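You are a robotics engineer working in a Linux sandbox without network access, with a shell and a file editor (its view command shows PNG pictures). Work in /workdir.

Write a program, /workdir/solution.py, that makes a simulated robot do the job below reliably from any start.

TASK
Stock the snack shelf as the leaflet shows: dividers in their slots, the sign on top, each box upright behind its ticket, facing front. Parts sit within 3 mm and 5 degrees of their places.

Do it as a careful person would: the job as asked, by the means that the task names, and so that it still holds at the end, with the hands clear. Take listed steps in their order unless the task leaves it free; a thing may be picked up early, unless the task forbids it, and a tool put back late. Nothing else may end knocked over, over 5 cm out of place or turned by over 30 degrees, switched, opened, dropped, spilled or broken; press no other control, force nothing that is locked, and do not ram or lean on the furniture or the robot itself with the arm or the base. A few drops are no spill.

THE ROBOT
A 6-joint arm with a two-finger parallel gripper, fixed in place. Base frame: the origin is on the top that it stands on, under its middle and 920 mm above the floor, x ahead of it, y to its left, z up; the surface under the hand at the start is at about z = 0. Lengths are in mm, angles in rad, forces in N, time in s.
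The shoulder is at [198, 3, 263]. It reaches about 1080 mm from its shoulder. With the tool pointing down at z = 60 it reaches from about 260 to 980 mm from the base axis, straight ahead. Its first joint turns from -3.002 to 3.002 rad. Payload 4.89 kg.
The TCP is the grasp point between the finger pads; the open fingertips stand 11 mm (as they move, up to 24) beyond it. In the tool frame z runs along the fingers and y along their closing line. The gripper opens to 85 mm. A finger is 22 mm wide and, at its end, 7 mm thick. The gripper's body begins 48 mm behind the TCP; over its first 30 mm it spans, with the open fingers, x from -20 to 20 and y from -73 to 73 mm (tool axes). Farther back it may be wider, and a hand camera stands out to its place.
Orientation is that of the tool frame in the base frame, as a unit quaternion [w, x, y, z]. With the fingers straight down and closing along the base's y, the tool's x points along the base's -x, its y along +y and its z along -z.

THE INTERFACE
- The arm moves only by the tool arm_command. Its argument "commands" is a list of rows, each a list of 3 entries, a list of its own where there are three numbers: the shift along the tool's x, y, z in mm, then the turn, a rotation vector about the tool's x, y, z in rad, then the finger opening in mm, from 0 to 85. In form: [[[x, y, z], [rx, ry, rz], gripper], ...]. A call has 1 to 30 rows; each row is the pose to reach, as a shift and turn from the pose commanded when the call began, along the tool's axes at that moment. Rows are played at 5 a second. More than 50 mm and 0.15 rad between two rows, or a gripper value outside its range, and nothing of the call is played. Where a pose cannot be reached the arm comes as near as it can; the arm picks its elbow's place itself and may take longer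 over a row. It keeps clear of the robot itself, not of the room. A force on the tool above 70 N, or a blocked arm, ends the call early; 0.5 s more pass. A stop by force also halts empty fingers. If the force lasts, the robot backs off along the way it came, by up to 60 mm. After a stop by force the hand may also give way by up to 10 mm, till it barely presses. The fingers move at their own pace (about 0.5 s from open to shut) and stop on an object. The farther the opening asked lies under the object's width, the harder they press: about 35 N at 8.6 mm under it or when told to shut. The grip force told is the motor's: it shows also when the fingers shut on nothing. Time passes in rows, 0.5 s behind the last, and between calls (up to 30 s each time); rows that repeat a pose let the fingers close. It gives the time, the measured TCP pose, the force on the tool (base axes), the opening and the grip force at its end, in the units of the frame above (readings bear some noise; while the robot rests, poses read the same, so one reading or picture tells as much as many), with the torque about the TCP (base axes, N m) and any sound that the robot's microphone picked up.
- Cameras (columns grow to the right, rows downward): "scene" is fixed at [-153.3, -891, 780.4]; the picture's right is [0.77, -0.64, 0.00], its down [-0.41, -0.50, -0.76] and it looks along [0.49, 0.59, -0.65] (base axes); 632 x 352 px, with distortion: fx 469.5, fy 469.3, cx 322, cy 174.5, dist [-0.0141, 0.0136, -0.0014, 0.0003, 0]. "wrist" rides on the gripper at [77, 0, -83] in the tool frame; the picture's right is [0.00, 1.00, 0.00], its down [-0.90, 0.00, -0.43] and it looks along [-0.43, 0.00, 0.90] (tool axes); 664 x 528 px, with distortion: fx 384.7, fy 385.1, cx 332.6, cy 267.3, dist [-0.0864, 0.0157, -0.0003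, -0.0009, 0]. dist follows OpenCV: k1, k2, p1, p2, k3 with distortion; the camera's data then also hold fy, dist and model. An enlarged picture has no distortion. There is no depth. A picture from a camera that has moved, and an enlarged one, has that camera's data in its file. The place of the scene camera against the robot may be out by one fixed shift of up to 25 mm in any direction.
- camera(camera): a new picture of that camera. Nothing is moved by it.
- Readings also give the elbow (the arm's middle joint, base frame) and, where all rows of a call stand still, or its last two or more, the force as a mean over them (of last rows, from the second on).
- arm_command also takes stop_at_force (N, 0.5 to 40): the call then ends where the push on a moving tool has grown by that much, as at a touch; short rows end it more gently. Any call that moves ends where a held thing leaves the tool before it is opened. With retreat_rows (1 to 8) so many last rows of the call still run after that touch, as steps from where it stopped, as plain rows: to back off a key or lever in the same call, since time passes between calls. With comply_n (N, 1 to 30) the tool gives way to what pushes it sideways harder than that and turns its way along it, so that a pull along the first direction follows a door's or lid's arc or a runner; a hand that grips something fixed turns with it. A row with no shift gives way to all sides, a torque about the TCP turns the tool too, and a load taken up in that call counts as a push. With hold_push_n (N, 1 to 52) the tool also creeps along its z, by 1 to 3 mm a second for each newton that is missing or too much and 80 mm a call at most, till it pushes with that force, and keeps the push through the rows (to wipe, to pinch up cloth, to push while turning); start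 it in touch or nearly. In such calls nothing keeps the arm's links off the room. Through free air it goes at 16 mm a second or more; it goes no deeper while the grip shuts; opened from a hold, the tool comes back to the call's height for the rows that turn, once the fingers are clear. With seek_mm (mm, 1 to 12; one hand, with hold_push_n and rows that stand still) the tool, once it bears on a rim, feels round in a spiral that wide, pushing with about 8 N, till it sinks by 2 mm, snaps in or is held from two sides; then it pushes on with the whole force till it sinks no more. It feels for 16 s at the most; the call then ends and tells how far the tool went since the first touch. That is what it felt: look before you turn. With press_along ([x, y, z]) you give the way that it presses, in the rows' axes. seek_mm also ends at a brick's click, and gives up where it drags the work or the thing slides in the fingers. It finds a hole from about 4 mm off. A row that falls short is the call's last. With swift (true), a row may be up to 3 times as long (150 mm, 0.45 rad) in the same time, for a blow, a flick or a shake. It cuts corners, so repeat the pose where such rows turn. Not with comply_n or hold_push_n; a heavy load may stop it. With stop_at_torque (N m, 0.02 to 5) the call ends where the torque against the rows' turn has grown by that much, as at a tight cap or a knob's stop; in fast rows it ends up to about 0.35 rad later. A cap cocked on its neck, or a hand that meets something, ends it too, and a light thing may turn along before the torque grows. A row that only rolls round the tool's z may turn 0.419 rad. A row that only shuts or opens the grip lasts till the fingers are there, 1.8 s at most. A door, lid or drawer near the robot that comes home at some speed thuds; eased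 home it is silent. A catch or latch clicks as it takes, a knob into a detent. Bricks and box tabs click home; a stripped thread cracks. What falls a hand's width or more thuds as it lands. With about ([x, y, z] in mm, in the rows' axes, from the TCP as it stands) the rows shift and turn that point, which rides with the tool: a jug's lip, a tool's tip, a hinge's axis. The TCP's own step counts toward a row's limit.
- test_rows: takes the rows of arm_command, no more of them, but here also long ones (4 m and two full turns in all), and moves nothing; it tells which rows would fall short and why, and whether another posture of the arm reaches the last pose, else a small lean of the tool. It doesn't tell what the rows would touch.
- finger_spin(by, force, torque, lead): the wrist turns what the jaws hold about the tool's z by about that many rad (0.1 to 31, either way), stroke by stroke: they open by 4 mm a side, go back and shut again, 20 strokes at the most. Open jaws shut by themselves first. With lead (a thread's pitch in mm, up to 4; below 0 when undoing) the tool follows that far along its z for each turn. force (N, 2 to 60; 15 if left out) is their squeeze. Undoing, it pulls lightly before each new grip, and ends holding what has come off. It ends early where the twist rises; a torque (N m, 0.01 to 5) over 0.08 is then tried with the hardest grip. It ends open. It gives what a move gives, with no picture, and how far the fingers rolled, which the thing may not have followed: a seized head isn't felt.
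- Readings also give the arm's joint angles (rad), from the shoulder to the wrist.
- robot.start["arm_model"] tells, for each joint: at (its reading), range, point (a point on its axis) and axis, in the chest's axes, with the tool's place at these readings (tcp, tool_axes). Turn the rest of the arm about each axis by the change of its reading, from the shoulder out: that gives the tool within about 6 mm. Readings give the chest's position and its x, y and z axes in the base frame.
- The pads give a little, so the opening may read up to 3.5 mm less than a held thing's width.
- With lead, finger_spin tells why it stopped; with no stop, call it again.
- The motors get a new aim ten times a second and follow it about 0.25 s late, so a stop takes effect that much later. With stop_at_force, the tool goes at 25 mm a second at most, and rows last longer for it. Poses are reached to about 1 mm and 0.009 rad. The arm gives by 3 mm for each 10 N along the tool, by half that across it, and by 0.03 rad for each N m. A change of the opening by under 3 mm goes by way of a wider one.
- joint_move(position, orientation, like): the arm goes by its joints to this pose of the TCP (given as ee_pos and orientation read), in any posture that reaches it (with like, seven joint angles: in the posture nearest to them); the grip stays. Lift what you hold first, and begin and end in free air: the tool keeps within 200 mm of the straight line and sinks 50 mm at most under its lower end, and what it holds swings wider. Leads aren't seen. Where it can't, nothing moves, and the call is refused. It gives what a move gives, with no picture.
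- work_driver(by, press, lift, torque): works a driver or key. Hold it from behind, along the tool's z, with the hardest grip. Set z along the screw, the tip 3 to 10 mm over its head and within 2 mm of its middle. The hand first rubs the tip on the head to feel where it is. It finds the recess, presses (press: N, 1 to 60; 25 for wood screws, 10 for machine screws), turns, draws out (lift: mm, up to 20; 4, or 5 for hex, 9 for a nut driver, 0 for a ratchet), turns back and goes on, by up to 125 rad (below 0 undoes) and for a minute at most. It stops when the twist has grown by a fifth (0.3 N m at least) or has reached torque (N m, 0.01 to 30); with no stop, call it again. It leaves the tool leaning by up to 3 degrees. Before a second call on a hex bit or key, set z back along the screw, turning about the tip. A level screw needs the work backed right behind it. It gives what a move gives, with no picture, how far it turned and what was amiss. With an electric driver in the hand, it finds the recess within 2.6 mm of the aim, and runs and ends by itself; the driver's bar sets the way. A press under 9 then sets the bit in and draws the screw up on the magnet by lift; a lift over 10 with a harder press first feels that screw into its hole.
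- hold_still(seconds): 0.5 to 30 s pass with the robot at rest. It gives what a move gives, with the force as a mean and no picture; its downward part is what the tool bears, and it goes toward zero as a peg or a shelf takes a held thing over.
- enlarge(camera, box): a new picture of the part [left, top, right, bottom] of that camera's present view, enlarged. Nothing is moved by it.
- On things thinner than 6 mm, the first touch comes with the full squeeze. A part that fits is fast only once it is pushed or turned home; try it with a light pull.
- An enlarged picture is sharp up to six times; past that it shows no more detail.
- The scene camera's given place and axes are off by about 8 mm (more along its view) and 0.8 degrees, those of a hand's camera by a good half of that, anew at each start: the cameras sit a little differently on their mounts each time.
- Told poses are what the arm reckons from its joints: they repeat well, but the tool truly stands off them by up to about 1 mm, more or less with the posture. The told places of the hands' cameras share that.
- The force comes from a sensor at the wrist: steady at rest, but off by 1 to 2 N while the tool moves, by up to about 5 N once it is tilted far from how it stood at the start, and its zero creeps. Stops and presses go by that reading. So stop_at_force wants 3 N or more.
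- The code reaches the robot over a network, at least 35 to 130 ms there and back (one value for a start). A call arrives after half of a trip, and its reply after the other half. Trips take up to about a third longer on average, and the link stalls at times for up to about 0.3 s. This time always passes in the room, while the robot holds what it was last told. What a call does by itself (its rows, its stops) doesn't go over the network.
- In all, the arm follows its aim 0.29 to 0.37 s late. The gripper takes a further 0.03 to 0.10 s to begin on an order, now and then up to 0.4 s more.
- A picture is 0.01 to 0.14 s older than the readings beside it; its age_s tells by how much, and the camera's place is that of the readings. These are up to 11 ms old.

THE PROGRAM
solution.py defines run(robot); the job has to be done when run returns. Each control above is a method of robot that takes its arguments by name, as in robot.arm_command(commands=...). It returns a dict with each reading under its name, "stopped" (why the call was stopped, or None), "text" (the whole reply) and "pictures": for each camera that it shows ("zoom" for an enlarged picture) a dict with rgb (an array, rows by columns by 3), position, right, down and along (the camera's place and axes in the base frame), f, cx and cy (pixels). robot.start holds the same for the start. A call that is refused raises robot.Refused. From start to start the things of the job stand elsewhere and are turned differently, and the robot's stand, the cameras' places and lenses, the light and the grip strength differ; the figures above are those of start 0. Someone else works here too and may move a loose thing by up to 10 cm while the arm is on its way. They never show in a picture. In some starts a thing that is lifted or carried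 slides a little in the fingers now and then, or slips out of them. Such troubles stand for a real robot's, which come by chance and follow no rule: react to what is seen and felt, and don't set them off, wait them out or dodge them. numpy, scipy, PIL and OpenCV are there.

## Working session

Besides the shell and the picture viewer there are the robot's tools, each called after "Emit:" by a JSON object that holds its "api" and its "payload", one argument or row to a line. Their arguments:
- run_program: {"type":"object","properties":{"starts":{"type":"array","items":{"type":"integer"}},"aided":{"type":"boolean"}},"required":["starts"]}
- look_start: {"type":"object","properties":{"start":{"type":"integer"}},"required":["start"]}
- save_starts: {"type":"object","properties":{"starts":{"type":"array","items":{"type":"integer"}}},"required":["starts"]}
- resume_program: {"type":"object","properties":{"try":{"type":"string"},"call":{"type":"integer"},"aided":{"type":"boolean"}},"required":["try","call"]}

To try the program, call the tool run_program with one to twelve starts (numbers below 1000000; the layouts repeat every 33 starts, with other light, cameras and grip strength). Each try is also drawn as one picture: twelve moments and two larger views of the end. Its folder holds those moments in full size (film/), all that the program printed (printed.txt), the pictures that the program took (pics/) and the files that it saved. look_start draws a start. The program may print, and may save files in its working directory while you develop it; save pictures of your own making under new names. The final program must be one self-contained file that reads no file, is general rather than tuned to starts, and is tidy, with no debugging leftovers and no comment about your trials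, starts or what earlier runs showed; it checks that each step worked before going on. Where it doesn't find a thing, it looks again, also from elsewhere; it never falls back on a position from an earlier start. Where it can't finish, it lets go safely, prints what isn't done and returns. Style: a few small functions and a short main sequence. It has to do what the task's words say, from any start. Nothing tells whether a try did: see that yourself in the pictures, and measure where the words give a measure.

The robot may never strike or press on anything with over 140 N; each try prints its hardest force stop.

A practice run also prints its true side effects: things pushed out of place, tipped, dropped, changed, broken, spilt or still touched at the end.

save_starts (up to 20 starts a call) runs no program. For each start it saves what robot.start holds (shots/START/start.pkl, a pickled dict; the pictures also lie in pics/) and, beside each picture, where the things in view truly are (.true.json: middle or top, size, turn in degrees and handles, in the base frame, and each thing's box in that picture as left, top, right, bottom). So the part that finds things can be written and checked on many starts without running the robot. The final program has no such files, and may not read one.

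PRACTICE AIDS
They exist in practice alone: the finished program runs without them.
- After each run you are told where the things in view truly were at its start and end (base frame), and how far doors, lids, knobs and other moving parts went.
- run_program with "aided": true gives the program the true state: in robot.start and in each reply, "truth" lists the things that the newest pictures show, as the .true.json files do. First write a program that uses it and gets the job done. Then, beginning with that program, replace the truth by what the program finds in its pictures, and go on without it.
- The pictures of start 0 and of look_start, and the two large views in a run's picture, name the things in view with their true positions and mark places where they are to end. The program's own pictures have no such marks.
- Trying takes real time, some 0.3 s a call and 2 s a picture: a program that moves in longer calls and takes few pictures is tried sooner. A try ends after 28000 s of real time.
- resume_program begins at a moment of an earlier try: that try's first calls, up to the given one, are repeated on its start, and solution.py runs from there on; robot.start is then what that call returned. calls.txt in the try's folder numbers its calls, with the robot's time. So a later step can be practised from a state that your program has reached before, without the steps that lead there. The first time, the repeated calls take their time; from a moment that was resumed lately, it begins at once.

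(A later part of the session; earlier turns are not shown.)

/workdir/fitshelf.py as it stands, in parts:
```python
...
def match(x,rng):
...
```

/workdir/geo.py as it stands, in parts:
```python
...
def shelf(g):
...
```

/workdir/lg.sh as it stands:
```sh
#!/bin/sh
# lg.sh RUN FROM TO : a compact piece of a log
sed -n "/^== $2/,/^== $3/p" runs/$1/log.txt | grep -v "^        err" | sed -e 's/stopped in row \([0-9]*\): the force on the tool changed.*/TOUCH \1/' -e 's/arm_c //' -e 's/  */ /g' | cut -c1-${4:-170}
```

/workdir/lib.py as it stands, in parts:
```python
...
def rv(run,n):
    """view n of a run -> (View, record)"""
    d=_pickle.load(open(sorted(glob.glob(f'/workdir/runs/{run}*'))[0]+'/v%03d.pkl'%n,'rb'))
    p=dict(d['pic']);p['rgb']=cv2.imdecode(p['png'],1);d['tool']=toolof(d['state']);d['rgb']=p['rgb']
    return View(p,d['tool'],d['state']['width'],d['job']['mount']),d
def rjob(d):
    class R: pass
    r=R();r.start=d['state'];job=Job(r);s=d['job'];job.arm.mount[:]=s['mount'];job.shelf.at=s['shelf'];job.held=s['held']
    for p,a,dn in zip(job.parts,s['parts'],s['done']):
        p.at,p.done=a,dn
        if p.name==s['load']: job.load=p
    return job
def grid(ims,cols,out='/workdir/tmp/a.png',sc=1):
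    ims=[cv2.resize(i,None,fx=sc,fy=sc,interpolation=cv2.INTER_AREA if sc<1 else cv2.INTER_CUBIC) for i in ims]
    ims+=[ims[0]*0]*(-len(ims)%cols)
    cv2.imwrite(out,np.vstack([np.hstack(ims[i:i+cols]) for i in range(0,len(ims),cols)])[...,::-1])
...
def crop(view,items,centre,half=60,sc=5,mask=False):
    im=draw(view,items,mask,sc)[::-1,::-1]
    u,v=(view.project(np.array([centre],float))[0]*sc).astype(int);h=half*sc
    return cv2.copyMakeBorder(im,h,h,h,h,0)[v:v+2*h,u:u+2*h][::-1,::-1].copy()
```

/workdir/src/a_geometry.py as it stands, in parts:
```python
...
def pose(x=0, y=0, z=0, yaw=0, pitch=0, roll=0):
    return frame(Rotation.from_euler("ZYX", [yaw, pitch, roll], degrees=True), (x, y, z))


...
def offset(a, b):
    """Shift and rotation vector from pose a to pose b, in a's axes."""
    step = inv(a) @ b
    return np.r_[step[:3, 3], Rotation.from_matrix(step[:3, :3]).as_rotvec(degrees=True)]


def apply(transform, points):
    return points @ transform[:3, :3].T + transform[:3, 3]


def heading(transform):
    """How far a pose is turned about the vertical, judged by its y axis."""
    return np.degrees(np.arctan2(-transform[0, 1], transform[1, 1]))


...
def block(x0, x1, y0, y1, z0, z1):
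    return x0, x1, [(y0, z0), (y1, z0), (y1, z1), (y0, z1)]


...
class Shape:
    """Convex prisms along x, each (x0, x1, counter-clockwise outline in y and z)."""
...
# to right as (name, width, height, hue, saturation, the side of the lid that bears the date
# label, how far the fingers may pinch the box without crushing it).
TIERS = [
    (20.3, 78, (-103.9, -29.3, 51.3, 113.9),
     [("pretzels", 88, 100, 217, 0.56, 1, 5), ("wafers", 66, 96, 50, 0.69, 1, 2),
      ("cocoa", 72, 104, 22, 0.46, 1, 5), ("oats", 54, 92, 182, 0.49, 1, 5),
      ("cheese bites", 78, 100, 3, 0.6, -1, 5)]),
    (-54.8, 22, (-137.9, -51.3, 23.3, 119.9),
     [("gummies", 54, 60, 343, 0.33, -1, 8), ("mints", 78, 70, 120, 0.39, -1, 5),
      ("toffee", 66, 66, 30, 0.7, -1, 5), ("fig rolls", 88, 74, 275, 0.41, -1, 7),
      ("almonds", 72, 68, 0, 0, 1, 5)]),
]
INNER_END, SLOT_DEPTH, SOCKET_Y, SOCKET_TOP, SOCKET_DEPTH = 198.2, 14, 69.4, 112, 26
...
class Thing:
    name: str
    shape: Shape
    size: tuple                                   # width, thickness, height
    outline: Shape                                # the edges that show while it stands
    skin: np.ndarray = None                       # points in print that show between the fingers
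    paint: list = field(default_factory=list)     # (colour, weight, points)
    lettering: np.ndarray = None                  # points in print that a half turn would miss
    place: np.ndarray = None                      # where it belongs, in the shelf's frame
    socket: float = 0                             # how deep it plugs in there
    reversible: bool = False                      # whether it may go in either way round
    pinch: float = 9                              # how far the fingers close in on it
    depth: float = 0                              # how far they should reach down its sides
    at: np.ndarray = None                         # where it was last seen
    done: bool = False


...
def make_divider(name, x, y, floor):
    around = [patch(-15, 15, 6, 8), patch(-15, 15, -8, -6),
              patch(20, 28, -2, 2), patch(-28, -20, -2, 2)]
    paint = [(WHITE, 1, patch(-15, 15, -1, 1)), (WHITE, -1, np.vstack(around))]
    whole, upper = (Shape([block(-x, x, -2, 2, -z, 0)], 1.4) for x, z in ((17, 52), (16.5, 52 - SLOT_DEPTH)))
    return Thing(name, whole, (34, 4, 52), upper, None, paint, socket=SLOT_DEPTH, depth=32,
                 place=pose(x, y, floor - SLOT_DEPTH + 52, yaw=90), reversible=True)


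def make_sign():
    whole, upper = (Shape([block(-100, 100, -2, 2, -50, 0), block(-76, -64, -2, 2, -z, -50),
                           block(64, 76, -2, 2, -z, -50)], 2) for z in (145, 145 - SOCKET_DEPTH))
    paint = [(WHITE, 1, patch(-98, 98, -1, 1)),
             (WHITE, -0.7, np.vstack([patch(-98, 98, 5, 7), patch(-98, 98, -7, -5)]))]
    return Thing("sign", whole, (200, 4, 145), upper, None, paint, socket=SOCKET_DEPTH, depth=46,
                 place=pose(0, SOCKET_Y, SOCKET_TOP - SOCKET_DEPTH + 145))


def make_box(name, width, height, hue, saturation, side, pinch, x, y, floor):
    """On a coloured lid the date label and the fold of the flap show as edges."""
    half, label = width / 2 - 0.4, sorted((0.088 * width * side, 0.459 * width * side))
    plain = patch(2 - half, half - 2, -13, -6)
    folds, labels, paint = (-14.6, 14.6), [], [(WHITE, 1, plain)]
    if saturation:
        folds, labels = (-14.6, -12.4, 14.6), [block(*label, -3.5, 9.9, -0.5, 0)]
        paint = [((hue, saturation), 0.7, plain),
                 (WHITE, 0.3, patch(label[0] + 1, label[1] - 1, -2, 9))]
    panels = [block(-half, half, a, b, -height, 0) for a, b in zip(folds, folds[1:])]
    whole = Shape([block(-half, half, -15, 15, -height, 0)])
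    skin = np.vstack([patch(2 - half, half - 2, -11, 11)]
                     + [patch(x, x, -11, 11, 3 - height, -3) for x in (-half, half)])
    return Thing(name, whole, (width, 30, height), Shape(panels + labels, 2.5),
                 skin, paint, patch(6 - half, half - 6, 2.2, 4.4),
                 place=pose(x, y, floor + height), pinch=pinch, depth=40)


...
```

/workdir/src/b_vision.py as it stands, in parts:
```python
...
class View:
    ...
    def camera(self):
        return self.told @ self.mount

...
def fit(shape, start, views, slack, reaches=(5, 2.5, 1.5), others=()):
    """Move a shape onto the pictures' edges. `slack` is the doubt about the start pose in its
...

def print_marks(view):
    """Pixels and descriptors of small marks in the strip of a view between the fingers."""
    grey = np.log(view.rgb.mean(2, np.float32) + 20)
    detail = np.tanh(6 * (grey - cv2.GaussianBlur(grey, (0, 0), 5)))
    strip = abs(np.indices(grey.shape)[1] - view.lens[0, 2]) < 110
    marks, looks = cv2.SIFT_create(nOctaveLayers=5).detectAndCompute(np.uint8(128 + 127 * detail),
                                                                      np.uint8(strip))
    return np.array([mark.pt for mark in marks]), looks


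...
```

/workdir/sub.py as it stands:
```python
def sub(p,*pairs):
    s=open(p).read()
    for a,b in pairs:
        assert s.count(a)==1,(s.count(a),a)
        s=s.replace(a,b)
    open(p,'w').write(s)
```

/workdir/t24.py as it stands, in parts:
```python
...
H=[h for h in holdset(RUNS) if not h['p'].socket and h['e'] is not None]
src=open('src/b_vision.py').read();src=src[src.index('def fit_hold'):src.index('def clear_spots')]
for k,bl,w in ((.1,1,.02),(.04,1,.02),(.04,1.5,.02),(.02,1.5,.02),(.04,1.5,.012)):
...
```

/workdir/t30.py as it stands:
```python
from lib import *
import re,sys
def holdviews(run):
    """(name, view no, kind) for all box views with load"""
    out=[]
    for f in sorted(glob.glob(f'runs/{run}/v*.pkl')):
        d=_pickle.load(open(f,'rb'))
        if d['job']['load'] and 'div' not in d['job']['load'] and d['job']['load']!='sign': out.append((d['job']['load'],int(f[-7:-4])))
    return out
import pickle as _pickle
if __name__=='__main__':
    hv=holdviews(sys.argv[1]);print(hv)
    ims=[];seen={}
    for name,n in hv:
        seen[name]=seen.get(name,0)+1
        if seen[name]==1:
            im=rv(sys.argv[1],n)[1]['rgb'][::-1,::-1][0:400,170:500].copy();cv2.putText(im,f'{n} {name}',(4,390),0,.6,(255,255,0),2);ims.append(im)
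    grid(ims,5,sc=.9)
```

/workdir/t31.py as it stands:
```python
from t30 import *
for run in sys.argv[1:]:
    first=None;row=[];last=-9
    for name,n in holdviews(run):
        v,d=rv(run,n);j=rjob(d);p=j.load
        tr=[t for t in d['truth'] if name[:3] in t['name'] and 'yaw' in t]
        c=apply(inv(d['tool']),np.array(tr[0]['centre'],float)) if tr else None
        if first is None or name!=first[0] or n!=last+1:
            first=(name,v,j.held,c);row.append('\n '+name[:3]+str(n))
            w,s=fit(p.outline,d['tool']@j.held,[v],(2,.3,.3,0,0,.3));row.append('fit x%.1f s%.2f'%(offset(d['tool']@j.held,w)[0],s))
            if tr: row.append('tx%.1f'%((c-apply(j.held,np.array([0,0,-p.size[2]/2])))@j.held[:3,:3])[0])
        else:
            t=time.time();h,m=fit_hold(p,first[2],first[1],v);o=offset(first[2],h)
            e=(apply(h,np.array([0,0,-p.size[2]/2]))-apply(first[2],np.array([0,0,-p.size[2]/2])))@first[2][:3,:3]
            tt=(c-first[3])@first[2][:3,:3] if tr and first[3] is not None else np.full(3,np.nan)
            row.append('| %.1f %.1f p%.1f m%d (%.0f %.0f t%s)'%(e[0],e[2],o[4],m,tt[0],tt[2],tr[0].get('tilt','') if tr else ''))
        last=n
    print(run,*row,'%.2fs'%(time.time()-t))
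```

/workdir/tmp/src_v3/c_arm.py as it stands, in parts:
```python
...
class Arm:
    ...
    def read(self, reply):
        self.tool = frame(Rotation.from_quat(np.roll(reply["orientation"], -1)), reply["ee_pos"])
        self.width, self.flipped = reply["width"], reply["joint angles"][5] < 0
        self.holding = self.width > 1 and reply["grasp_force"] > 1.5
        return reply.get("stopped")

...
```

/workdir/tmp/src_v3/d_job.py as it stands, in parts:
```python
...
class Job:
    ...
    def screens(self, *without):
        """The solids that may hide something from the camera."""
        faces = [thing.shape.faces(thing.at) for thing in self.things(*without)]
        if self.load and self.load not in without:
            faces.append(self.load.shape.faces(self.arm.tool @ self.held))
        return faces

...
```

```bash
cd /workdir && python3 t31.py $(ls runs | grep -E "^(017|018|020|022)") > tmp/t31.txt 2>&1; python3 - <<'E'
import re
run=''
for l in open('/workdir/tmp/t31.txt'):
    if l[0]=='0': run=l.split()[0];continue
    ps=l.split('|')
    bad=False
    for p in ps[1:]:
        m=re.match(r' (\S+) (\S+) p(\S+) m(\d+) \((\S+) (\S+)',p)
        x,z,pp,n,tx,tz=map(float,m.groups())
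        if abs(z)>2 or abs(tz)>2.5 or n<45: bad=True
    if bad: print(run[:3]+run[9:],l[:330].rstrip())
E
python3 - <<'E'
import re,numpy as np
R=[]
for l in open('/workdir/tmp/t31.txt'):
    m=re.match(r' (\D+)\d+ fit x(\S+) s(\S+)(?: tx(\S+))?',l)
    if m: R.append((m[1],float(m[2]),float(m[3]),float(m[4] or 'nan')))
for k in dict.fromkeys(r[0] for r in R):
    a=np.array([r[1:] for r in R if r[0]==k]);print(k,len(a),'fit x rms %.1f'%np.sqrt((a[:,0]**2).mean()),'support min %.2f med %.2f'%(a[:,1].min(),np.median(a[:,1])),'truth x rms %.1f max %.1f'%(np.sqrt(np.nanmean(a[:,2]**2)),np.nanmax(abs(a[:,2]))),'diff rms %.1f'%np.sqrt(np.nanmean((a[:,0]-a[:,2])**2)))
E
```

```text
0187  oat63 fit x-3.1 s0.61 | 2.0 0.4 p-2.5 m86 (nan nan t) | 1.6 0.1 p-2.0 m99 (nan nan t) | 3.0 -0.2 p-4.2 m77 (nan nan t) | 5.5 -5.9 p-7.8 m79 (nan nan t) | 9.0 -5.0 p-12.4 m63 (nan nan t) | 9.6 -9.7 p-13.5 m62 (nan nan t) | 12.7 -9.8 p-17.9 m53 (nan nan t) | 12.9 -9.4 p-18.0 m54 (nan nan t) | 17.1 -6.9 p-23.5 m46 (nan nan t) | 15
0187  oat77 fit x-0.2 s0.70 | 0.8 -0.9 p-3.3 m73 (nan nan t) | 0.8 -1.0 p-3.2 m81 (nan nan t) | 1.3 -2.9 p-8.5 m71 (nan nan t) | 1.7 -2.8 p-8.9 m68 (nan nan t) | 3.9 -2.4 p-16.2 m69 (nan nan t) | 4.5 -1.8 p-16.8 m65 (nan nan t) | 5.3 -1.7 p-20.0 m59 (nan nan t) | 4.2 -3.2 p-19.0 m61 (nan nan t) | 6.3 -1.5 p-24.8 m35 (nan nan t) | 7.5
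0200  waf71 fit x0.2 s0.57 tx-0.1 | -0.2 -4.4 p0.2 m116 (0 -4 t8) | -0.1 -4.3 p-0.0 m88 (1 -4 t9)
0200  oat81 fit x-0.2 s0.70 | 0.1 -7.2 p-0.2 m72 (nan nan t) | 0.1 -7.2 p-0.2 m54 (nan nan t)
02025  pre60 fit x2.5 s0.70 tx2.4 | -0.0 -2.9 p0.5 m166 (0 -3 t1) | 0.3 -2.9 p-0.1 m155 (-0 -3 t0)
02215  min130 fit x0.4 s0.68 tx0.3 | -0.0 -0.0 p0.0 m118 (0 -0 t7) | 0.0 0.1 p0.6 m111 (-0 1 t8) | 0.0 0.1 p0.6 m117 (1 -0 t8) | 0.1 0.2 p1.0 m120 (0 1 t8) | 0.0 0.2 p1.0 m105 (1 1 t8) | 0.1 0.2 p1.6 m99 (0 1 t8) | 0.1 0.2 p1.5 m102 (0 1 t8) | 0.1 0.3 p1.9 m93 (0 1 t8) | -2.2 -41.3 p1.6 m36 (-2 -37 t0) | -45.3 -41.1 p2.1 m29 (-42 -36
02216  fig101 fit x-2.3 s0.55 tx0.0 | -0.0 -0.0 p0.0 m179 (-1 0 t7) | 0.0 0.1 p-0.6 m135 (-0 1 t7) | 0.0 0.1 p-0.5 m141 (-0 0 t10) | 3.7 1.4 p16.0 m9 (0 2 t28)
02216  alm108 fit x1.9 s0.55 tx-0.7 | -0.0 0.0 p-0.0 m158 (-0 1 t7) | 0.5 -0.3 p1.6 m95 (-0 0 t7) | 0.4 -0.3 p1.6 m93 (-0 -0 t7) | 1.2 -0.8 p3.5 m68 (0 0 t6) | 1.2 -0.8 p3.5 m76 (1 -0 t6) | 1.6 -1.0 p4.7 m79 (-0 1 t6) | 1.4 -0.9 p4.8 m76 (-0 1 t7) | 1.7 -1.0 p6.3 m59 (0 0 t7) | -16.1 3.0 p7.3 m0 (198 -52 t0) | -0.8 -11.9 p4.0 m0 (120
02217  waf85 fit x-2.3 s0.52 tx-1.2 | -0.0 -2.5 p0.1 m133 (1 -3 t9) | 0.1 -2.6 p0.3 m87 (1 -3 t9)
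02217  coc90 fit x0.2 s0.71 tx-0.6 | -0.0 -0.0 p-0.0 m108 (0 -0 t9) | -0.1 -3.5 p0.3 m67 (0 -3 t8)
02218  tof98 fit x-0.8 s0.63 tx-0.5 | -0.1 -4.0 p-0.2 m120 (0 -4 t7) | -1.1 -3.4 p0.5 m74 (0 -4 t7)
02219  fig100 fit x-3.0 s0.51 tx0.4 | -0.0 -0.0 p-0.0 m147 (0 0 t7) | -0.1 -0.1 p-0.1 m98 (0 0 t7) | -0.0 -0.0 p-0.2 m142 (1 -0 t10) | -0.0 -0.0 p-0.2 m108 (1 -0 t7) | -0.0 -0.0 p-0.2 m134 (0 0 t10) | 1.2 -6.7 p4.0 m0 (-2 2 t30)
02221  pre60 fit x-0.6 s0.69 tx0.1 | 0.1 -3.5 p-0.1 m179 (-1 -3 t1) | 0.0 -3.4 p0.4 m180 (-0 -3 t0)
pre 19 fit x rms 1.4 support min 0.69 med 0.72 truth x rms 1.5 max 3.1 diff rms 0.6
waf 18 fit x rms 1.7 support min 0.52 med 0.59 truth x rms 0.9 max 2.6 diff rms 1.7
coc 20 fit x rms 0.6 support min 0.60 med 0.73 truth x rms 0.8 max 1.9 diff rms 0.9
oat 21 fit x rms 1.1 support min 0.61 med 0.70 truth x rms 0.1 max 0.1 diff rms 0.6
che 20 fit x rms 1.6 support min 0.61 med 0.67 truth x rms nan max nan diff rms nan
gum 15 fit x rms 0.9 support min 0.46 med 0.57 truth x rms 0.7 max 1.5 diff rms 0.9
min 21 fit x rms 0.7 support min 0.60 med 0.67 truth x rms 0.7 max 1.7 diff rms 0.7
tof 19 fit x rms 0.8 support min 0.54 med 0.66 truth x rms 0.8 max 1.4 diff rms 0.9
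fig 12 fit x rms 2.3 support min 0.49 med 0.55 truth x rms 0.8 max 1.7 diff rms 2.6
alm 18 fit x rms 1.4 support min 0.33 med 0.58 truth x rms 0.9 max 2.1 diff rms 1.7<stdin>:7: RuntimeWarning: Mean of empty slice
<stdin>:7: RuntimeWarning: All-NaN slice encountered
```

```bash
cd /workdir && cat > t33.py <<'E'
from t30 import *
import os
R={}
for run in sorted(r for r in os.listdir('runs') if r[:3] in('017','018','020','022')):
    last=-9;nm=None
    for name,n in holdviews(run):
        if name!=nm or n!=last+1:
            v,d=rv(run,n);j=rjob(d);p=j.load
            tr=[t for t in d['truth'] if name[:3] in t['name'] and 'yaw' in t]
            T=d['tool']@j.held;sg=np.sign(apply(inv(T),v.camera[:3,3])[0])
            w,s=fit(p.outline,T,[v],(2,.3,.3,0,0,.3));fx=offset(T,w)[0]
            tx=((np.array(tr[0]['centre'])-apply(T,np.array([0,0,-p.size[2]/2])))@T[:3,:3])[0] if tr else np.nan
            R.setdefault((name[:3],sg),[]).append((run[4:].replace('start',''),tx*sg,fx*sg,-j.held[2,3]))
        nm,last=name,n
for k in sorted(R): print(k,' '.join('%s(%.1f %.1f)'%r[:3] for r in R[k]))
E
python3 t33.py
```

```text
('alm', np.float64(-1.0)) 3(-0.1 0.0) 6(-0.2 -1.7) 0(0.9 -1.3) 1(0.4 -0.8) 13(-0.9 -0.4) 0(0.2 -0.7) 1(2.1 0.9) 12(1.5 -1.3) 25(0.6 0.2) 1(0.9 0.4) 15(0.1 -0.2) 16(0.7 -1.9) 17(1.3 -2.2) 18(0.5 -1.4) 19(-0.6 -0.0) 20(-1.5 -3.4)
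('alm', np.float64(1.0)) 25(-0.4 1.7) 21(-0.4 -0.9)
('che', np.float64(-1.0)) 3(nan -2.9) 6(nan 2.2) 1(nan -4.0) 12(nan 0.1) 13(nan 0.6) 25(nan -2.2) 7(nan -2.5)
('che', np.float64(1.0)) 0(nan 3.4) 0(nan 0.2) 1(nan -0.2) 12(nan -0.2) 25(nan 0.5) 1(nan 0.0) 15(nan 0.5) 16(nan -0.2) 17(nan 0.2) 18(nan 0.4) 19(nan 0.1) 20(nan -0.6) 21(nan 0.1)
('coc', np.float64(-1.0)) 3(-0.5 -0.0) 6(1.1 1.8) 0(0.1 0.2) 1(0.4 -0.0) 12(0.6 -0.2) 13(-0.7 -0.2) 25(-0.2 -0.6) 7(-1.4 -0.7) 0(-1.0 0.1) 1(1.3 -0.2) 12(0.4 -1.1) 25(0.7 0.3) 1(0.3 -0.2) 15(-0.8 0.0) 16(1.0 -0.4) 17(0.6 -0.2) 18(-0.6 -0.1) 19(-0.4 -0.1) 20(-1.9 -0.8) 21(0.6 -0.7)
('fig', np.float64(-1.0)) 3(0.4 0.1) 0(0.2 -0.0) 15(-0.6 -0.3) 18(1.7 -3.1)
('fig', np.float64(1.0)) 6(1.2 1.2) 13(1.1 0.5) 25(0.6 0.7) 1(0.3 -2.9) 16(0.0 -2.3) 17(0.4 -2.9) 19(0.4 -3.0) 21(0.1 -4.5)
('gum', np.float64(-1.0)) 3(0.7 0.4) 6(0.4 -0.2) 0(0.1 -1.1) 1(1.0 0.1) 12(-0.5 -1.1) 25(1.2 0.1) 7(0.9 2.9) 1(1.5 0.4) 15(0.7 -0.3) 16(-0.2 -0.4) 17(0.3 -0.8) 18(-0.2 -0.6) 19(-0.7 -0.2) 21(0.2 -0.9)
('gum', np.float64(1.0)) 13(0.0 -0.4)
('min', np.float64(-1.0)) 3(-0.3 -0.6) 6(1.7 1.0) 0(0.9 1.0) 13(0.3 1.9) 7(0.9 0.9) 0(0.1 0.8) 1(0.8 -0.4) 25(0.4 0.4) 1(0.8 0.4) 15(-0.4 -0.3) 17(-0.4 0.2) 18(1.0 0.9) 19(1.5 0.7) 20(0.4 0.8)
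('min', np.float64(1.0)) 12(-0.8 0.4) 1(0.0 0.5) 1(-0.1 0.3) 15(0.0 0.8) 15(0.3 0.4) 16(0.6 0.7) 21(0.2 -0.1)
('oat', np.float64(-1.0)) 0(nan 0.2) 1(nan 0.3) 25(nan 0.5) 1(nan -0.6) 15(nan 0.0) 16(nan 0.8) 17(nan -0.2) 18(nan 0.1) 20(nan 0.2) 21(nan -0.6)
('oat', np.float64(1.0)) 3(0.1 -0.5) 6(nan -0.4) 0(nan -0.4) 1(nan 1.3) 12(nan 2.7) 13(nan -1.0) 25(nan -0.5) 7(nan -3.1) 7(nan -0.2) 12(nan 0.3) 19(nan 1.1)
('pre', np.float64(-1.0)) 3(-2.0 -1.3) 6(-0.5 -0.9) 0(-1.3 -1.2) 1(0.1 -0.6) 13(-3.1 -1.7) 25(-1.9 -2.2) 7(-0.5 -0.5) 0(-0.5 -0.9) 1(0.4 1.3) 12(-0.1 -0.4) 25(-2.4 -2.5) 1(1.7 2.2) 15(-0.9 -1.0) 16(-1.1 -1.6) 17(-0.1 0.2) 18(-2.9 -1.9) 19(-0.9 -1.4) 20(-1.0 -1.2) 21(-0.1 0.6)
('tof', np.float64(-1.0)) 3(-0.2 0.7) 6(0.1 1.0) 0(-0.6 0.8) 1(0.4 -0.6) 13(-0.2 2.2) 7(-1.2 0.1) 0(-0.1 0.7) 1(1.0 0.3) 12(1.0 0.7) 25(-0.0 0.5) 1(1.4 0.8) 15(0.3 0.4) 16(0.4 0.7) 17(1.4 0.8) 18(0.5 0.8) 19(1.1 0.9) 20(0.4 0.3) 21(-0.9 0.3)
('tof', np.float64(1.0)) 25(-0.5 -0.4)
('waf', np.float64(-1.0)) 3(-0.1 -0.1) 6(-0.1 2.8) 0(-0.1 2.8) 1(1.3 -0.0) 12(0.7 -0.1) 13(-0.3 2.5) 25(0.0 -0.0) 7(0.8 2.8) 0(0.1 -0.2) 12(0.1 3.7) 25(0.3 0.1) 1(1.0 -0.0) 15(0.4 -0.1) 17(1.2 2.3) 18(-0.7 -0.1) 19(0.8 -0.4) 21(0.4 -0.6)
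('waf', np.float64(1.0)) 16(-2.6 -1.7)
```

```bash
cd /workdir && cat > t34.py <<'E'
from t30 import *
ims=[]
for run in ['022_start18','018_start13','022_start1']:
    n=holdviews(run)[0][1]
    v2,d2=rv(run,n);j=rjob(d2);p=j.load;v,d=rv(run,n-1)
    tr=[t for t in d['truth'] if 'pre' in t['name'] and 'yaw' in t][0]
    print(run,p.at[:3,3],heading(p.at),tr['centre'],tr['yaw'],tr['foot_top_z'],tr['size'],d['tool'][:3,3], 'shelf',j.shelf.at[:3,3],[t['centre'] for t in d2['truth'] if 'stepped' in t['name']],offset(np.eye(4),j.arm.mount))
    ims.append(crop(v,[(p.outline,p.at)],p.at[:3,3],130,2,True))
grid(ims,3)
E
python3 t34.py
```

```text
022_start18 [427.66 470.02 104.34] -81.43246392544924 [429.0, 468.0, 54.0] -82.0 [4.0, 104.0] [88.0, 30.0, 100.0] [428.7 468.3 162.3] shelf [343.66  34.98   0.46] [[345.0, 35.0, 56.0]] [ 0.69 -0.52  5.84 -0.38 -0.   -0.04]
018_start13 [380.78 408.37 104.2 ] -83.4543634407826 [381.0, 406.0, 54.0] -84.0 [4.0, 104.0] [88.0, 30.0, 100.0] [380.9 405.8 171.5] shelf [369.48 -21.77  -0.79] [[370.0, -22.0, 56.0]] [-0.53 -1.34  2.22 -0.18 -0.1  -0.23]
022_start1 [ 68.26 555.88 103.92] 150.47505530796636 [69.0, 556.0, 54.0] 150.0 [4.0, 104.0] [88.0, 30.0, 100.0] [ 70.4 555.3 163.6] shelf [277.73 184.22  -0.29] [[277.0, 185.0, 56.0]] [-0.24  0.44  2.48  0.1  -0.21  0.01]
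```

View /workdir/tmp/a.png

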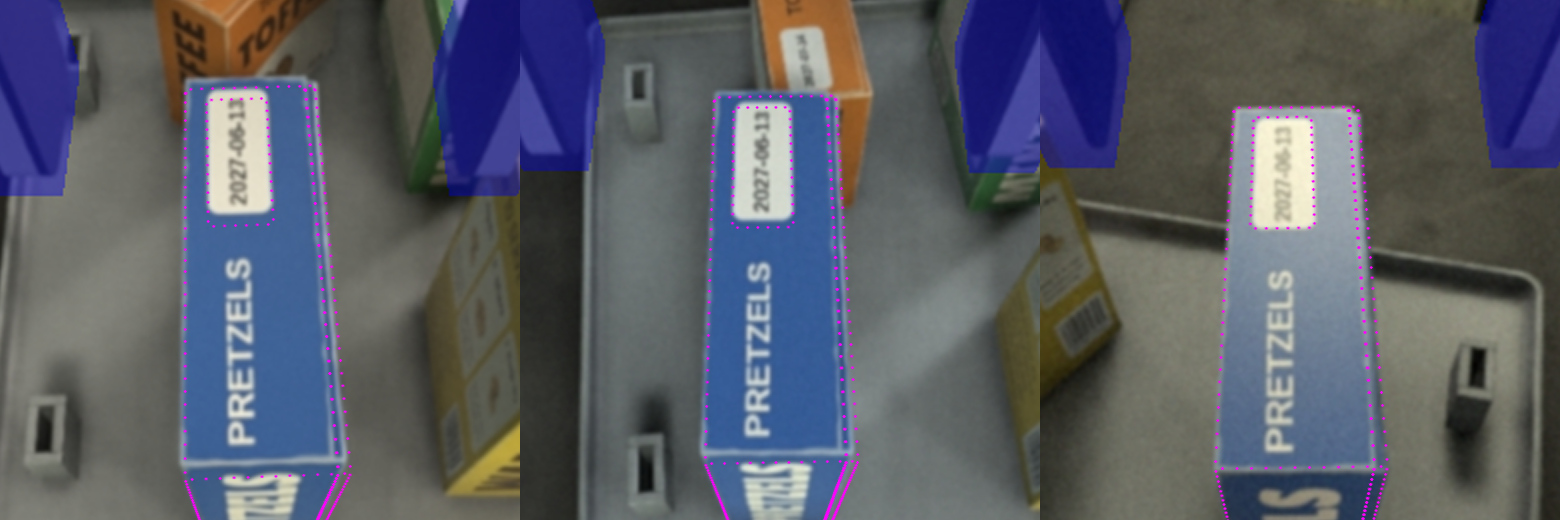

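```bash
cd /workdir && cat > t35.py <<'E'
from t30 import *
import os
R={}
for run in sorted(r for r in os.listdir('runs') if r[:3] in('017','018','020','022')):
    last=-9;nm=None
    for name,n in holdviews(run):
        if name!=nm or n!=last+1:
            v2,d2=rv(run,n);j=rjob(d2);p=j.load;v,d=rv(run,n-1);j.load=None
            tr=[t for t in d['truth'] if name[:3] in t['name'] and 'yaw' in t]
            if tr and norm(np.array(tr[0]['centre'][:2])-p.at[:2,3])<8:
                T=p.at;sg=np.sign(apply(inv(T),v.camera[:3,3])[0]);c=np.array(tr[0]['centre'],float)
                fs=[fit(p.outline,T@pose(x),[v],(1,.5,.1,0,0,.5),(1.5,),j.screens(p)) for x in (-3,-1.5,0,1.5,3)]
                w=max(fs,key=lambda f:f[1])[0]
                R.setdefault(name[:3],[]).append((apply(inv(T),c)[0]*sg,apply(inv(w),c)[0]*sg))
        nm,last=name,n
for k in sorted(R):
    a=np.array(R[k]);print(k,len(a),'old mean %.1f rms %.1f max %.1f | new mean %.1f rms %.1f max %.1f'%tuple(f for i in (0,1) for f in (a[:,i].mean(),np.sqrt((a[:,i]**2).mean()),abs(a[:,i]).max())))
E
python3 t35.py
```

```text
alm 18 old mean 0.2 rms 0.8 max 1.4 | new mean 0.2 rms 0.8 max 1.5
coc 20 old mean -0.0 rms 0.8 max 1.4 | new mean 0.1 rms 0.9 max 1.8
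fig 12 old mean 0.4 rms 0.9 max 1.7 | new mean 0.3 rms 0.8 max 1.7
gum 15 old mean 0.1 rms 0.5 max 1.2 | new mean 0.2 rms 0.6 max 1.1
min 21 old mean 0.4 rms 0.9 max 2.1 | new mean 0.5 rms 1.1 max 2.4
oat 2 old mean 0.1 rms 0.2 max 0.2 | new mean 0.1 rms 0.2 max 0.2
pre 19 old mean -1.0 rms 1.4 max 2.5 | new mean -1.1 rms 1.5 max 3.3
tof 19 old mean 0.4 rms 0.7 max 1.4 | new mean 0.5 rms 0.7 max 1.4
waf 18 old mean -0.0 rms 0.7 max 2.4 | new mean -0.1 rms 0.8 max 2.4
```

```bash
cd /workdir && cat > t34.py <<'E'
from t30 import *
ims=[]
for run in ['022_start18','018_start13','020_start25']:
    n=holdviews(run)[0][1]
    v2,d2=rv(run,n);j=rjob(d2);p=j.load;v,d=rv(run,n-1);j.load=None
    fs=[fit(p.outline,p.at@pose(x),[v],(.01,.5,.1,0,0,.5),(1.5,),j.screens(p)) for x in np.arange(-1,5,.5)]
    print(np.array([f[1] for f in fs]))
    for x in (0,3):
        w=fit(p.outline,p.at@pose(x),[v],(1,.5,.1,0,0,.5),(1.5,),j.screens(p));print(offset(p.at,w[0]),w[1])
    ims.append(crop(v,[(p.outline,w[0])],p.at[:3,3],130,2,True))
    print(len(j.screens(p)), p.at[2,3])
grid(ims,3)
E
python3 t34.py
```

```text
[0.66 0.67 0.68 0.7  0.72 0.75 0.68 0.69 0.69 0.67 0.61 0.55]
[ 0.01  0.01 -0.01 -0.    0.    0.05] 0.6823003759356631
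[ 2.85  0.21  0.01  0.    0.   -0.61] 0.6917099500066435
19 104.33590729435825
[0.65 0.66 0.69 0.71 0.74 0.68 0.65 0.67 0.62 0.52 0.52 0.53]
[-0.14  0.05  0.   -0.   -0.    0.02] 0.6875022324631546
[ 2.22  0.2  -0.    0.   -0.   -0.67] 0.6427956146163829
19 104.19878751728486
[0.68 0.69 0.7  0.71 0.71 0.66 0.62 0.69 0.69 0.68 0.63 0.56]
[-0.01 -0.   -0.   -0.    0.    0.02] 0.6995318112423831
[ 2.75  0.2  -0.01  0.   -0.   -0.54] 0.687492662845094
19 104.33897996698578
```

View /workdir/tmp/a.png

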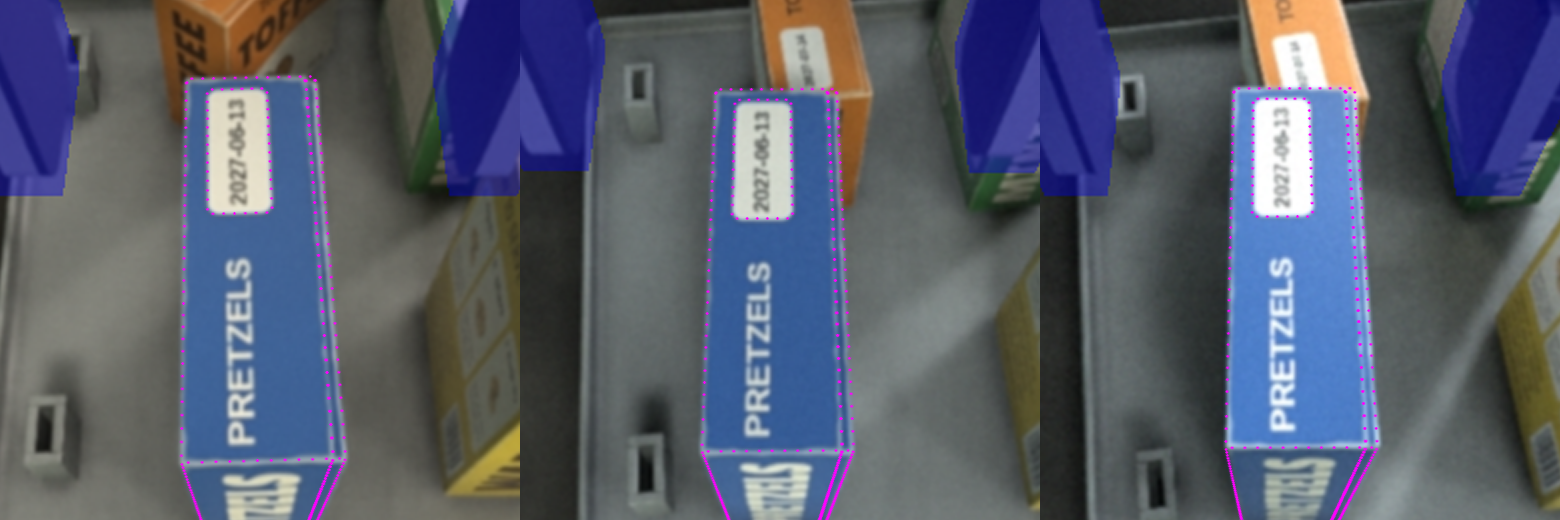

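```bash
cd /workdir && python3 - <<'E'
from sub import sub
sub('t35.py',("fs=[fit(p.outline,T@pose(x),[v],(1,.5,.1,0,0,.5),(1.5,),j.screens(p)) for x in (-3,-1.5,0,1.5,3)]",
"""half=p.size[0]/2-.4;side=[s for t in TIERS for s in t[3] if s[0]==name][0];label=sorted((0.088*p.size[0]*side[5],0.459*p.size[0]*side[5]))
                lid=Shape([block(-half,half,-14.6,14.6,-.5,0)]+[block(*label,-3.5,9.9,-.5,0)]*bool(side[4]),1.5)
                fs=[fit(lid,T@pose(x),[v],(1,.5,.1,0,0,.5),(1.5,),j.screens(p)) for x in (-3,-1.5,0,1.5,3)]"""),
("R.setdefault(name[:3],[]).append((apply(inv(T),c)[0]*sg,apply(inv(w),c)[0]*sg))","R.setdefault(name[:3],[]).append((apply(inv(T),c)[0]*sg,apply(inv(w),c)[0]*sg,apply(inv(T),c)[1],apply(inv(w),c)[1],(tr[0]['yaw']-heading(T)+180)%360-180,(tr[0]['yaw']-heading(w)+180)%360-180))"),
("for i in (0,1) for f in (a[:,i].mean(),np.sqrt((a[:,i]**2).mean()),abs(a[:,i]).max())))","for i in (0,1) for f in (a[:,i].mean(),np.sqrt((a[:,i]**2).mean()),abs(a[:,i]).max())),np.sqrt((a[:,2:]**2).mean(0)))"))
E
python3 t35.py
```

```text
alm 18 old mean 0.2 rms 0.8 max 1.4 | new mean 0.4 rms 0.8 max 1.6 [0.82 0.83 0.46 0.43]
coc 20 old mean -0.0 rms 0.8 max 1.4 | new mean 0.4 rms 1.0 max 2.0 [0.97 0.89 0.96 0.84]
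fig 12 old mean 0.4 rms 0.9 max 1.7 | new mean 0.4 rms 0.9 max 2.0 [0.83 0.61 1.35 0.78]
gum 15 old mean 0.1 rms 0.5 max 1.2 | new mean 0.3 rms 0.5 max 1.2 [0.75 0.56 0.61 0.46]
min 21 old mean 0.4 rms 0.9 max 2.1 | new mean 0.7 rms 1.0 max 2.2 [0.65 0.57 1.04 0.67]
oat 2 old mean 0.1 rms 0.2 max 0.2 | new mean 0.2 rms 0.3 max 0.4 [0.43 0.55 0.37 0.39]
pre 19 old mean -1.0 rms 1.4 max 2.5 | new mean 0.4 rms 0.7 max 1.3 [0.68 0.64 0.88 0.48]
tof 19 old mean 0.4 rms 0.7 max 1.4 | new mean 0.6 rms 0.9 max 1.7 [0.7  0.67 0.69 0.48]
waf 18 old mean -0.0 rms 0.7 max 2.4 | new mean 0.2 rms 0.5 max 1.2 [0.62 0.67 0.44 0.34]
```

```bash
cd /workdir && python3 - <<'E'
from sub import sub
sub('src/a_geometry.py',
("""    outline: Shape                                # the edges that show while it stands
""","""    outline: Shape                                # the edges that show while it stands
    top: Shape = None                             # those of them that tell its place best
"""),
("    pinch: float = 9                              # how far the fingers close in on it\n","    force: float = 45                             # how hard the fingers may press it (N)\n"),
("upper, None, paint, socket=SLOT_DEPTH","upper, upper, None, paint, socket=SLOT_DEPTH"),
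("upper, None, paint, socket=SOCKET_DEPTH","upper, upper, None, paint, socket=SOCKET_DEPTH"),
("Shape(panels + labels, 2.5),\n                 skin, paint,","Shape(panels + labels, 2.5),\n                 Shape([block(-half, half, -14.6, 14.6, -0.5, 0)] + labels, 1.5), skin, paint,\n                "),
("pinch=pinch, depth=40","force=force, depth=40"),("side, pinch, x, y","side, force, x, y"),
("how far the fingers may pinch the box without crushing it","a grip in N that does not harm the contents"),
("""0.56, 1, 5), ("wafers", 66, 96, 50, 0.69, 1, 2)""","""0.56, 1, 9), ("wafers", 66, 96, 50, 0.69, 1, 3.4)"""),
("""0.46, 1, 5), ("oats", 54, 92, 182, 0.49, 1, 5)""","""0.46, 1, 9), ("oats", 54, 92, 182, 0.49, 1, 9)"""),
("0.6, -1, 5)","0.6, -1, 9)"),("0.33, -1, 8)","0.33, -1, 5)"),("0.39, -1, 5)","0.39, -1, 9)"),("0.7, -1, 5)","0.7, -1, 9)"),("0.41, -1, 7)","0.41, -1, 4.5)"),("0, 0, 1, 5)","0, 0, 1, 9)"))
s=open('src/b_vision.py').read()
a=s.index('def print_marks(')
new='''def fit_top(part, guess, view, others):
    """The exact pose of a standing part, from its top; and how well the view bears it out."""
    return max((fit(part.top, guess @ pose(x), [view], (1.5, 1, 0.1, 0, 0, 1), (2, 1.5), others)
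                for x in ((0,) if part.socket else (-3, -1.5, 0, 1.5, 3))), key=lambda one: one[1])


'''
open('src/b_vision.py','w').write(s[:a]+new+s[a:])
E
cat > t36.py <<'E'
from t30 import *
import os
R={}
for run in sorted(r for r in os.listdir('runs') if r[:3] in('017','018','020','022')):
    hv=holdviews(run);ns={n for _,n in hv}
    for name,n in hv:
        if n+1 in ns or not os.path.exists(f'runs/{run}/v%03d.pkl'%(n+1)): continue
        v,d=rv(run,n+1);j=rjob(d);p=[p for p in j.parts if p.name==name][0];T=j.shelf.at@p.place
        if norm(d['tool'][:2,3]-T[:2,3])>90: continue
        tr=[t for t in d['truth'] if name[:3] in t['name'] and 'yaw' in t]
        w,s=fit_top(p,T,v,j.screens(p));o=offset(T,w)
        e=((np.array(tr[0]['centre'])-apply(T,np.array([0,0,-p.size[2]/2])))@T[:3,:3]) if tr else np.zeros(3)
        bad=norm(e)>4.5 or (tr and tr[0].get('tilt',0)>4)
        R.setdefault(name[:3],[]).append(s)
        if bad or s<.55 or norm(o[:2])>2.6 or abs(o[5])>2.5: print(run,n+1,name,'BAD' if bad else '',o[[0,1,5]],'%.2f'%s,e,tr[0].get('tilt') if tr else '')
for k in R: print(k,np.percentile(R[k],[0,10,50,100]))
E
python3 t36.py
```

```text
018_start25 90 almonds BAD [-0.26  0.19  0.07] 0.49 [-1.32 -0.63  4.27] 0
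022_start1 79 cocoa  [-1.63  2.42 -0.61] 0.92 [-2.14  2.35  0.36] 0
022_start15 73 cocoa  [ 1.04  2.4  -0.22] 0.92 [ 0.49  1.24 -1.14] 0
022_start15 106 toffee  [ 0.58  0.89 -2.88] 0.68 [ 0.52  1.91 -1.25] 0
022_start15 116 almonds  [-0.34 -0.57 -0.03] 0.44 [-0.61  2.63 -1.03] 0
022_start16 106 fig rolls BAD [2.25 1.1  1.24] 0.54 [ 1.21 -0.85 16.6 ] 28
022_start19 107 fig rolls BAD [-3.6  -0.55  1.02] 0.42 [ 2.61 -2.38 17.14] 29
022_start21 116 almonds  [ 3.86  0.09 -0.94] 0.77 [-1.39  0.13  0.2 ] 0
pre [0.93 0.93 0.95 0.96]
waf [0.68 0.86 0.9  0.93]
coc [0.87 0.88 0.92 0.95]
oat [0.85 0.87 0.91 0.93]
che [0.93 0.93 0.94 0.95]
gum [0.8  0.81 0.87 0.92]
min [0.64 0.79 0.93 0.94]
tof [0.68 0.9  0.93 0.94]
fig [0.42 0.54 0.93 0.95]
alm [0.44 0.54 0.78 0.95]
```

```bash
cd /workdir && grep -n "left the tool" runs/0{17,18,20,22}*/log.txt | cut -c1-190; ./lg.sh 022_start15 mints zzz 150 | grep -n -B14 -A6 "view 139"; ./lg.sh 022_start16 almonds zzz 150 | grep -B12 -A4 "view 117"
```

```text
runs/018_start12/log.txt:352:   #233 arm_c n=14 t=357 [472.6, 326.6, 257.5] F [-0.6, 0.6, -1.3] w 0.0 19.3 stopped in row 7: the held thing left the tool; the commanded pose is now the measu
runs/018_start12/log.txt:353:!! TROUBLE sign stopped in row 7: the held thing left the tool; the commanded pose is now the measured one
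runs/018_start25/log.txt:331:   #218 arm_c n=10 t=346 [270.7, -292.4, 90.3] F [0.2, -0.2, 0.2] w 0.0 32.3 stopped in row 10: the held thing left the tool; the commanded pose is now the measu
runs/020_start0/log.txt:772:   #458 arm_c n=25 t=786 [457.5, -148.2, 192.1] F [0.2, 0.2, 0.6] w 24.8 0.2 stopped in row 25: the held thing left the tool; the commanded pose is now the measur
runs/020_start0/log.txt:773:!! TROUBLE almonds stopped in row 25: the held thing left the tool; the commanded pose is now the measured one
runs/022_start15/log.txt:1039:   #562 arm_c n=8 t=963 [553.2, 43.9, 116.3] F [-0.6, 1.1, 1.9] w 28.3 0.1 stopped in row 3: the held thing left the tool; the commanded pose is now the measure
runs/022_start16/log.txt:886:   #502 arm_c n=24 t=852 [531.0, 70.9, 224.5] F [-0.4, -0.4, -1.6] w 24.8 0.0 stopped in row 20: the held thing left the tool; the commanded pose is now the meas
runs/022_start20/log.txt:473:   #298 arm_c n=3 t=543 [370.9, 416.5, 95.7] F [0.1, -0.2, -0.8] w 28.1 0.9 stopped in row 3: the held thing left the tool; the commanded pose is now the measure
runs/022_start20/log.txt:731:   #434 arm_c n=3 t=768 [362.2, -360.1, 61.1] F [0.4, -0.2, -0.8] w 23.1 0.0 stopped in row 3: the held thing left the tool; the commanded pose is now the measur
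301- #554 view 137
302- held truth - belief [ 0.4 -0.1 -1.3] -91.0 8
303- TRUTH mint box [294.0, 65.0, 148.0] -92.0 -> [295.0, 67.0, 160.0] -91.0 8
304- fit check_hold [-0.1 -0.3 0. ] match 0.61
305- fit track_shelf [ 0.9 0.1 -0.1 0. 0. -0. ] support 0.72 (350.2 -30.5 0.7 | -91.9)
306- #555 n=13 t=950 [292.5, 67.7, 166.3] F [-0.1, 1.3, -0.3] w 28.8 7.4 TOUCH 6
307- #556 view 138
308- held truth - belief [ 0.4 -0.3 -1.1] -92.0 8
309- TRUTH mint box [295.0, 67.0, 160.0] -91.0 -> [295.0, 67.0, 148.0] -92.0 8
310- fit check_hold [ 0.6 -0. 0.5] match 0.59
311- lower miss [ 0.7 11.2 89.2 0.1 0.7 -0.1] False
312-!! TROUBLE mints it does not go in
313- #558 n=25 t=958 [515.9, -66.7, 226.5] F [-0.5, 0.8, -0.4] w 28.8 7.9 
314- #559 n=8 t=962 [553.2, 44.1, 88.9] F [-1.0, 2.2, 15.1] w 25.9 0.8 heard: thud
315: #560 view 139
316- TRUTH mint box [295.0, 67.0, 148.0] -92.0 -> [552.0, 45.0, 33.0] -92.0 0
317- #562 n=8 t=963 [553.2, 43.9, 116.3] F [-0.6, 1.1, 1.9] w 28.3 0.1 stopped in row 3: the held thing left the tool; the commanded pose is now the measu
318- #564 n=7 t=966 [551.7, 3.1, 89.0] F [-0.7, -0.6, 16.2] w 26.4 2.0 
319- #565 view 140
320- fit check_hold [-0.5 -5.7 -1.5] match 0.30
321- #566 n=8 t=968 [551.1, 4.5, 102.2] F [0.3, 1.2, 0.2] w 25.2 0.1 
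 TRUTH almond box [309.0, -135.0, 124.0] -81.0 -> [308.0, -132.0, 164.0] -82.0 7
 fit check_hold [-0.1 -0.7 0. ] match 0.72
 fit track_shelf [ 0.5 0.2 -0. 0. 0. -0. ] support 0.71 (345.3 32.5 -0.7 | -81.9)
 #499 n=14 t=847 [306.5, -131.7, 147.0] F [-0.2, -0.6, -2.3] w 28.3 9.0 TOUCH 11
 #500 view 116
 held truth - belief [-0.4 0.6 -0.3] -82.0 7
 TRUTH almond box [308.0, -132.0, 164.0] -82.0 -> [309.0, -133.0, 125.0] -82.0 7
 fit check_hold [0.6 0.6 1.5] match 0.65
 lower miss [ 1. 8.4 68.5 -0. 1.3 -0.1] False
!! TROUBLE almonds it does not go in
 #502 n=24 t=852 [531.0, 70.9, 224.5] F [-0.4, -0.4, -1.6] w 24.8 0.0 stopped in row 20: the held thing left the tool; the commanded pose is now the m
 #504 n=6 t=854 [529.9, 140.6, 87.5] F [-0.6, -0.2, -0.9] w 24.8 0.1 
 #505 view 117
 TRUTH almond box [309.0, -133.0, 125.0] -82.0 -> [484.0, -72.0, 34.0] -82.0 0
 #507 n=9 t=857 [541.6, 63.2, 86.8] F [-0.6, -0.2, -0.7] w 24.8 0.0 
 #508 view 118
 #510 n=8 t=859 [547.7, 24.0, 87.4] F [-0.4, 0.0, -1.2] w 24.8 0.0 
```

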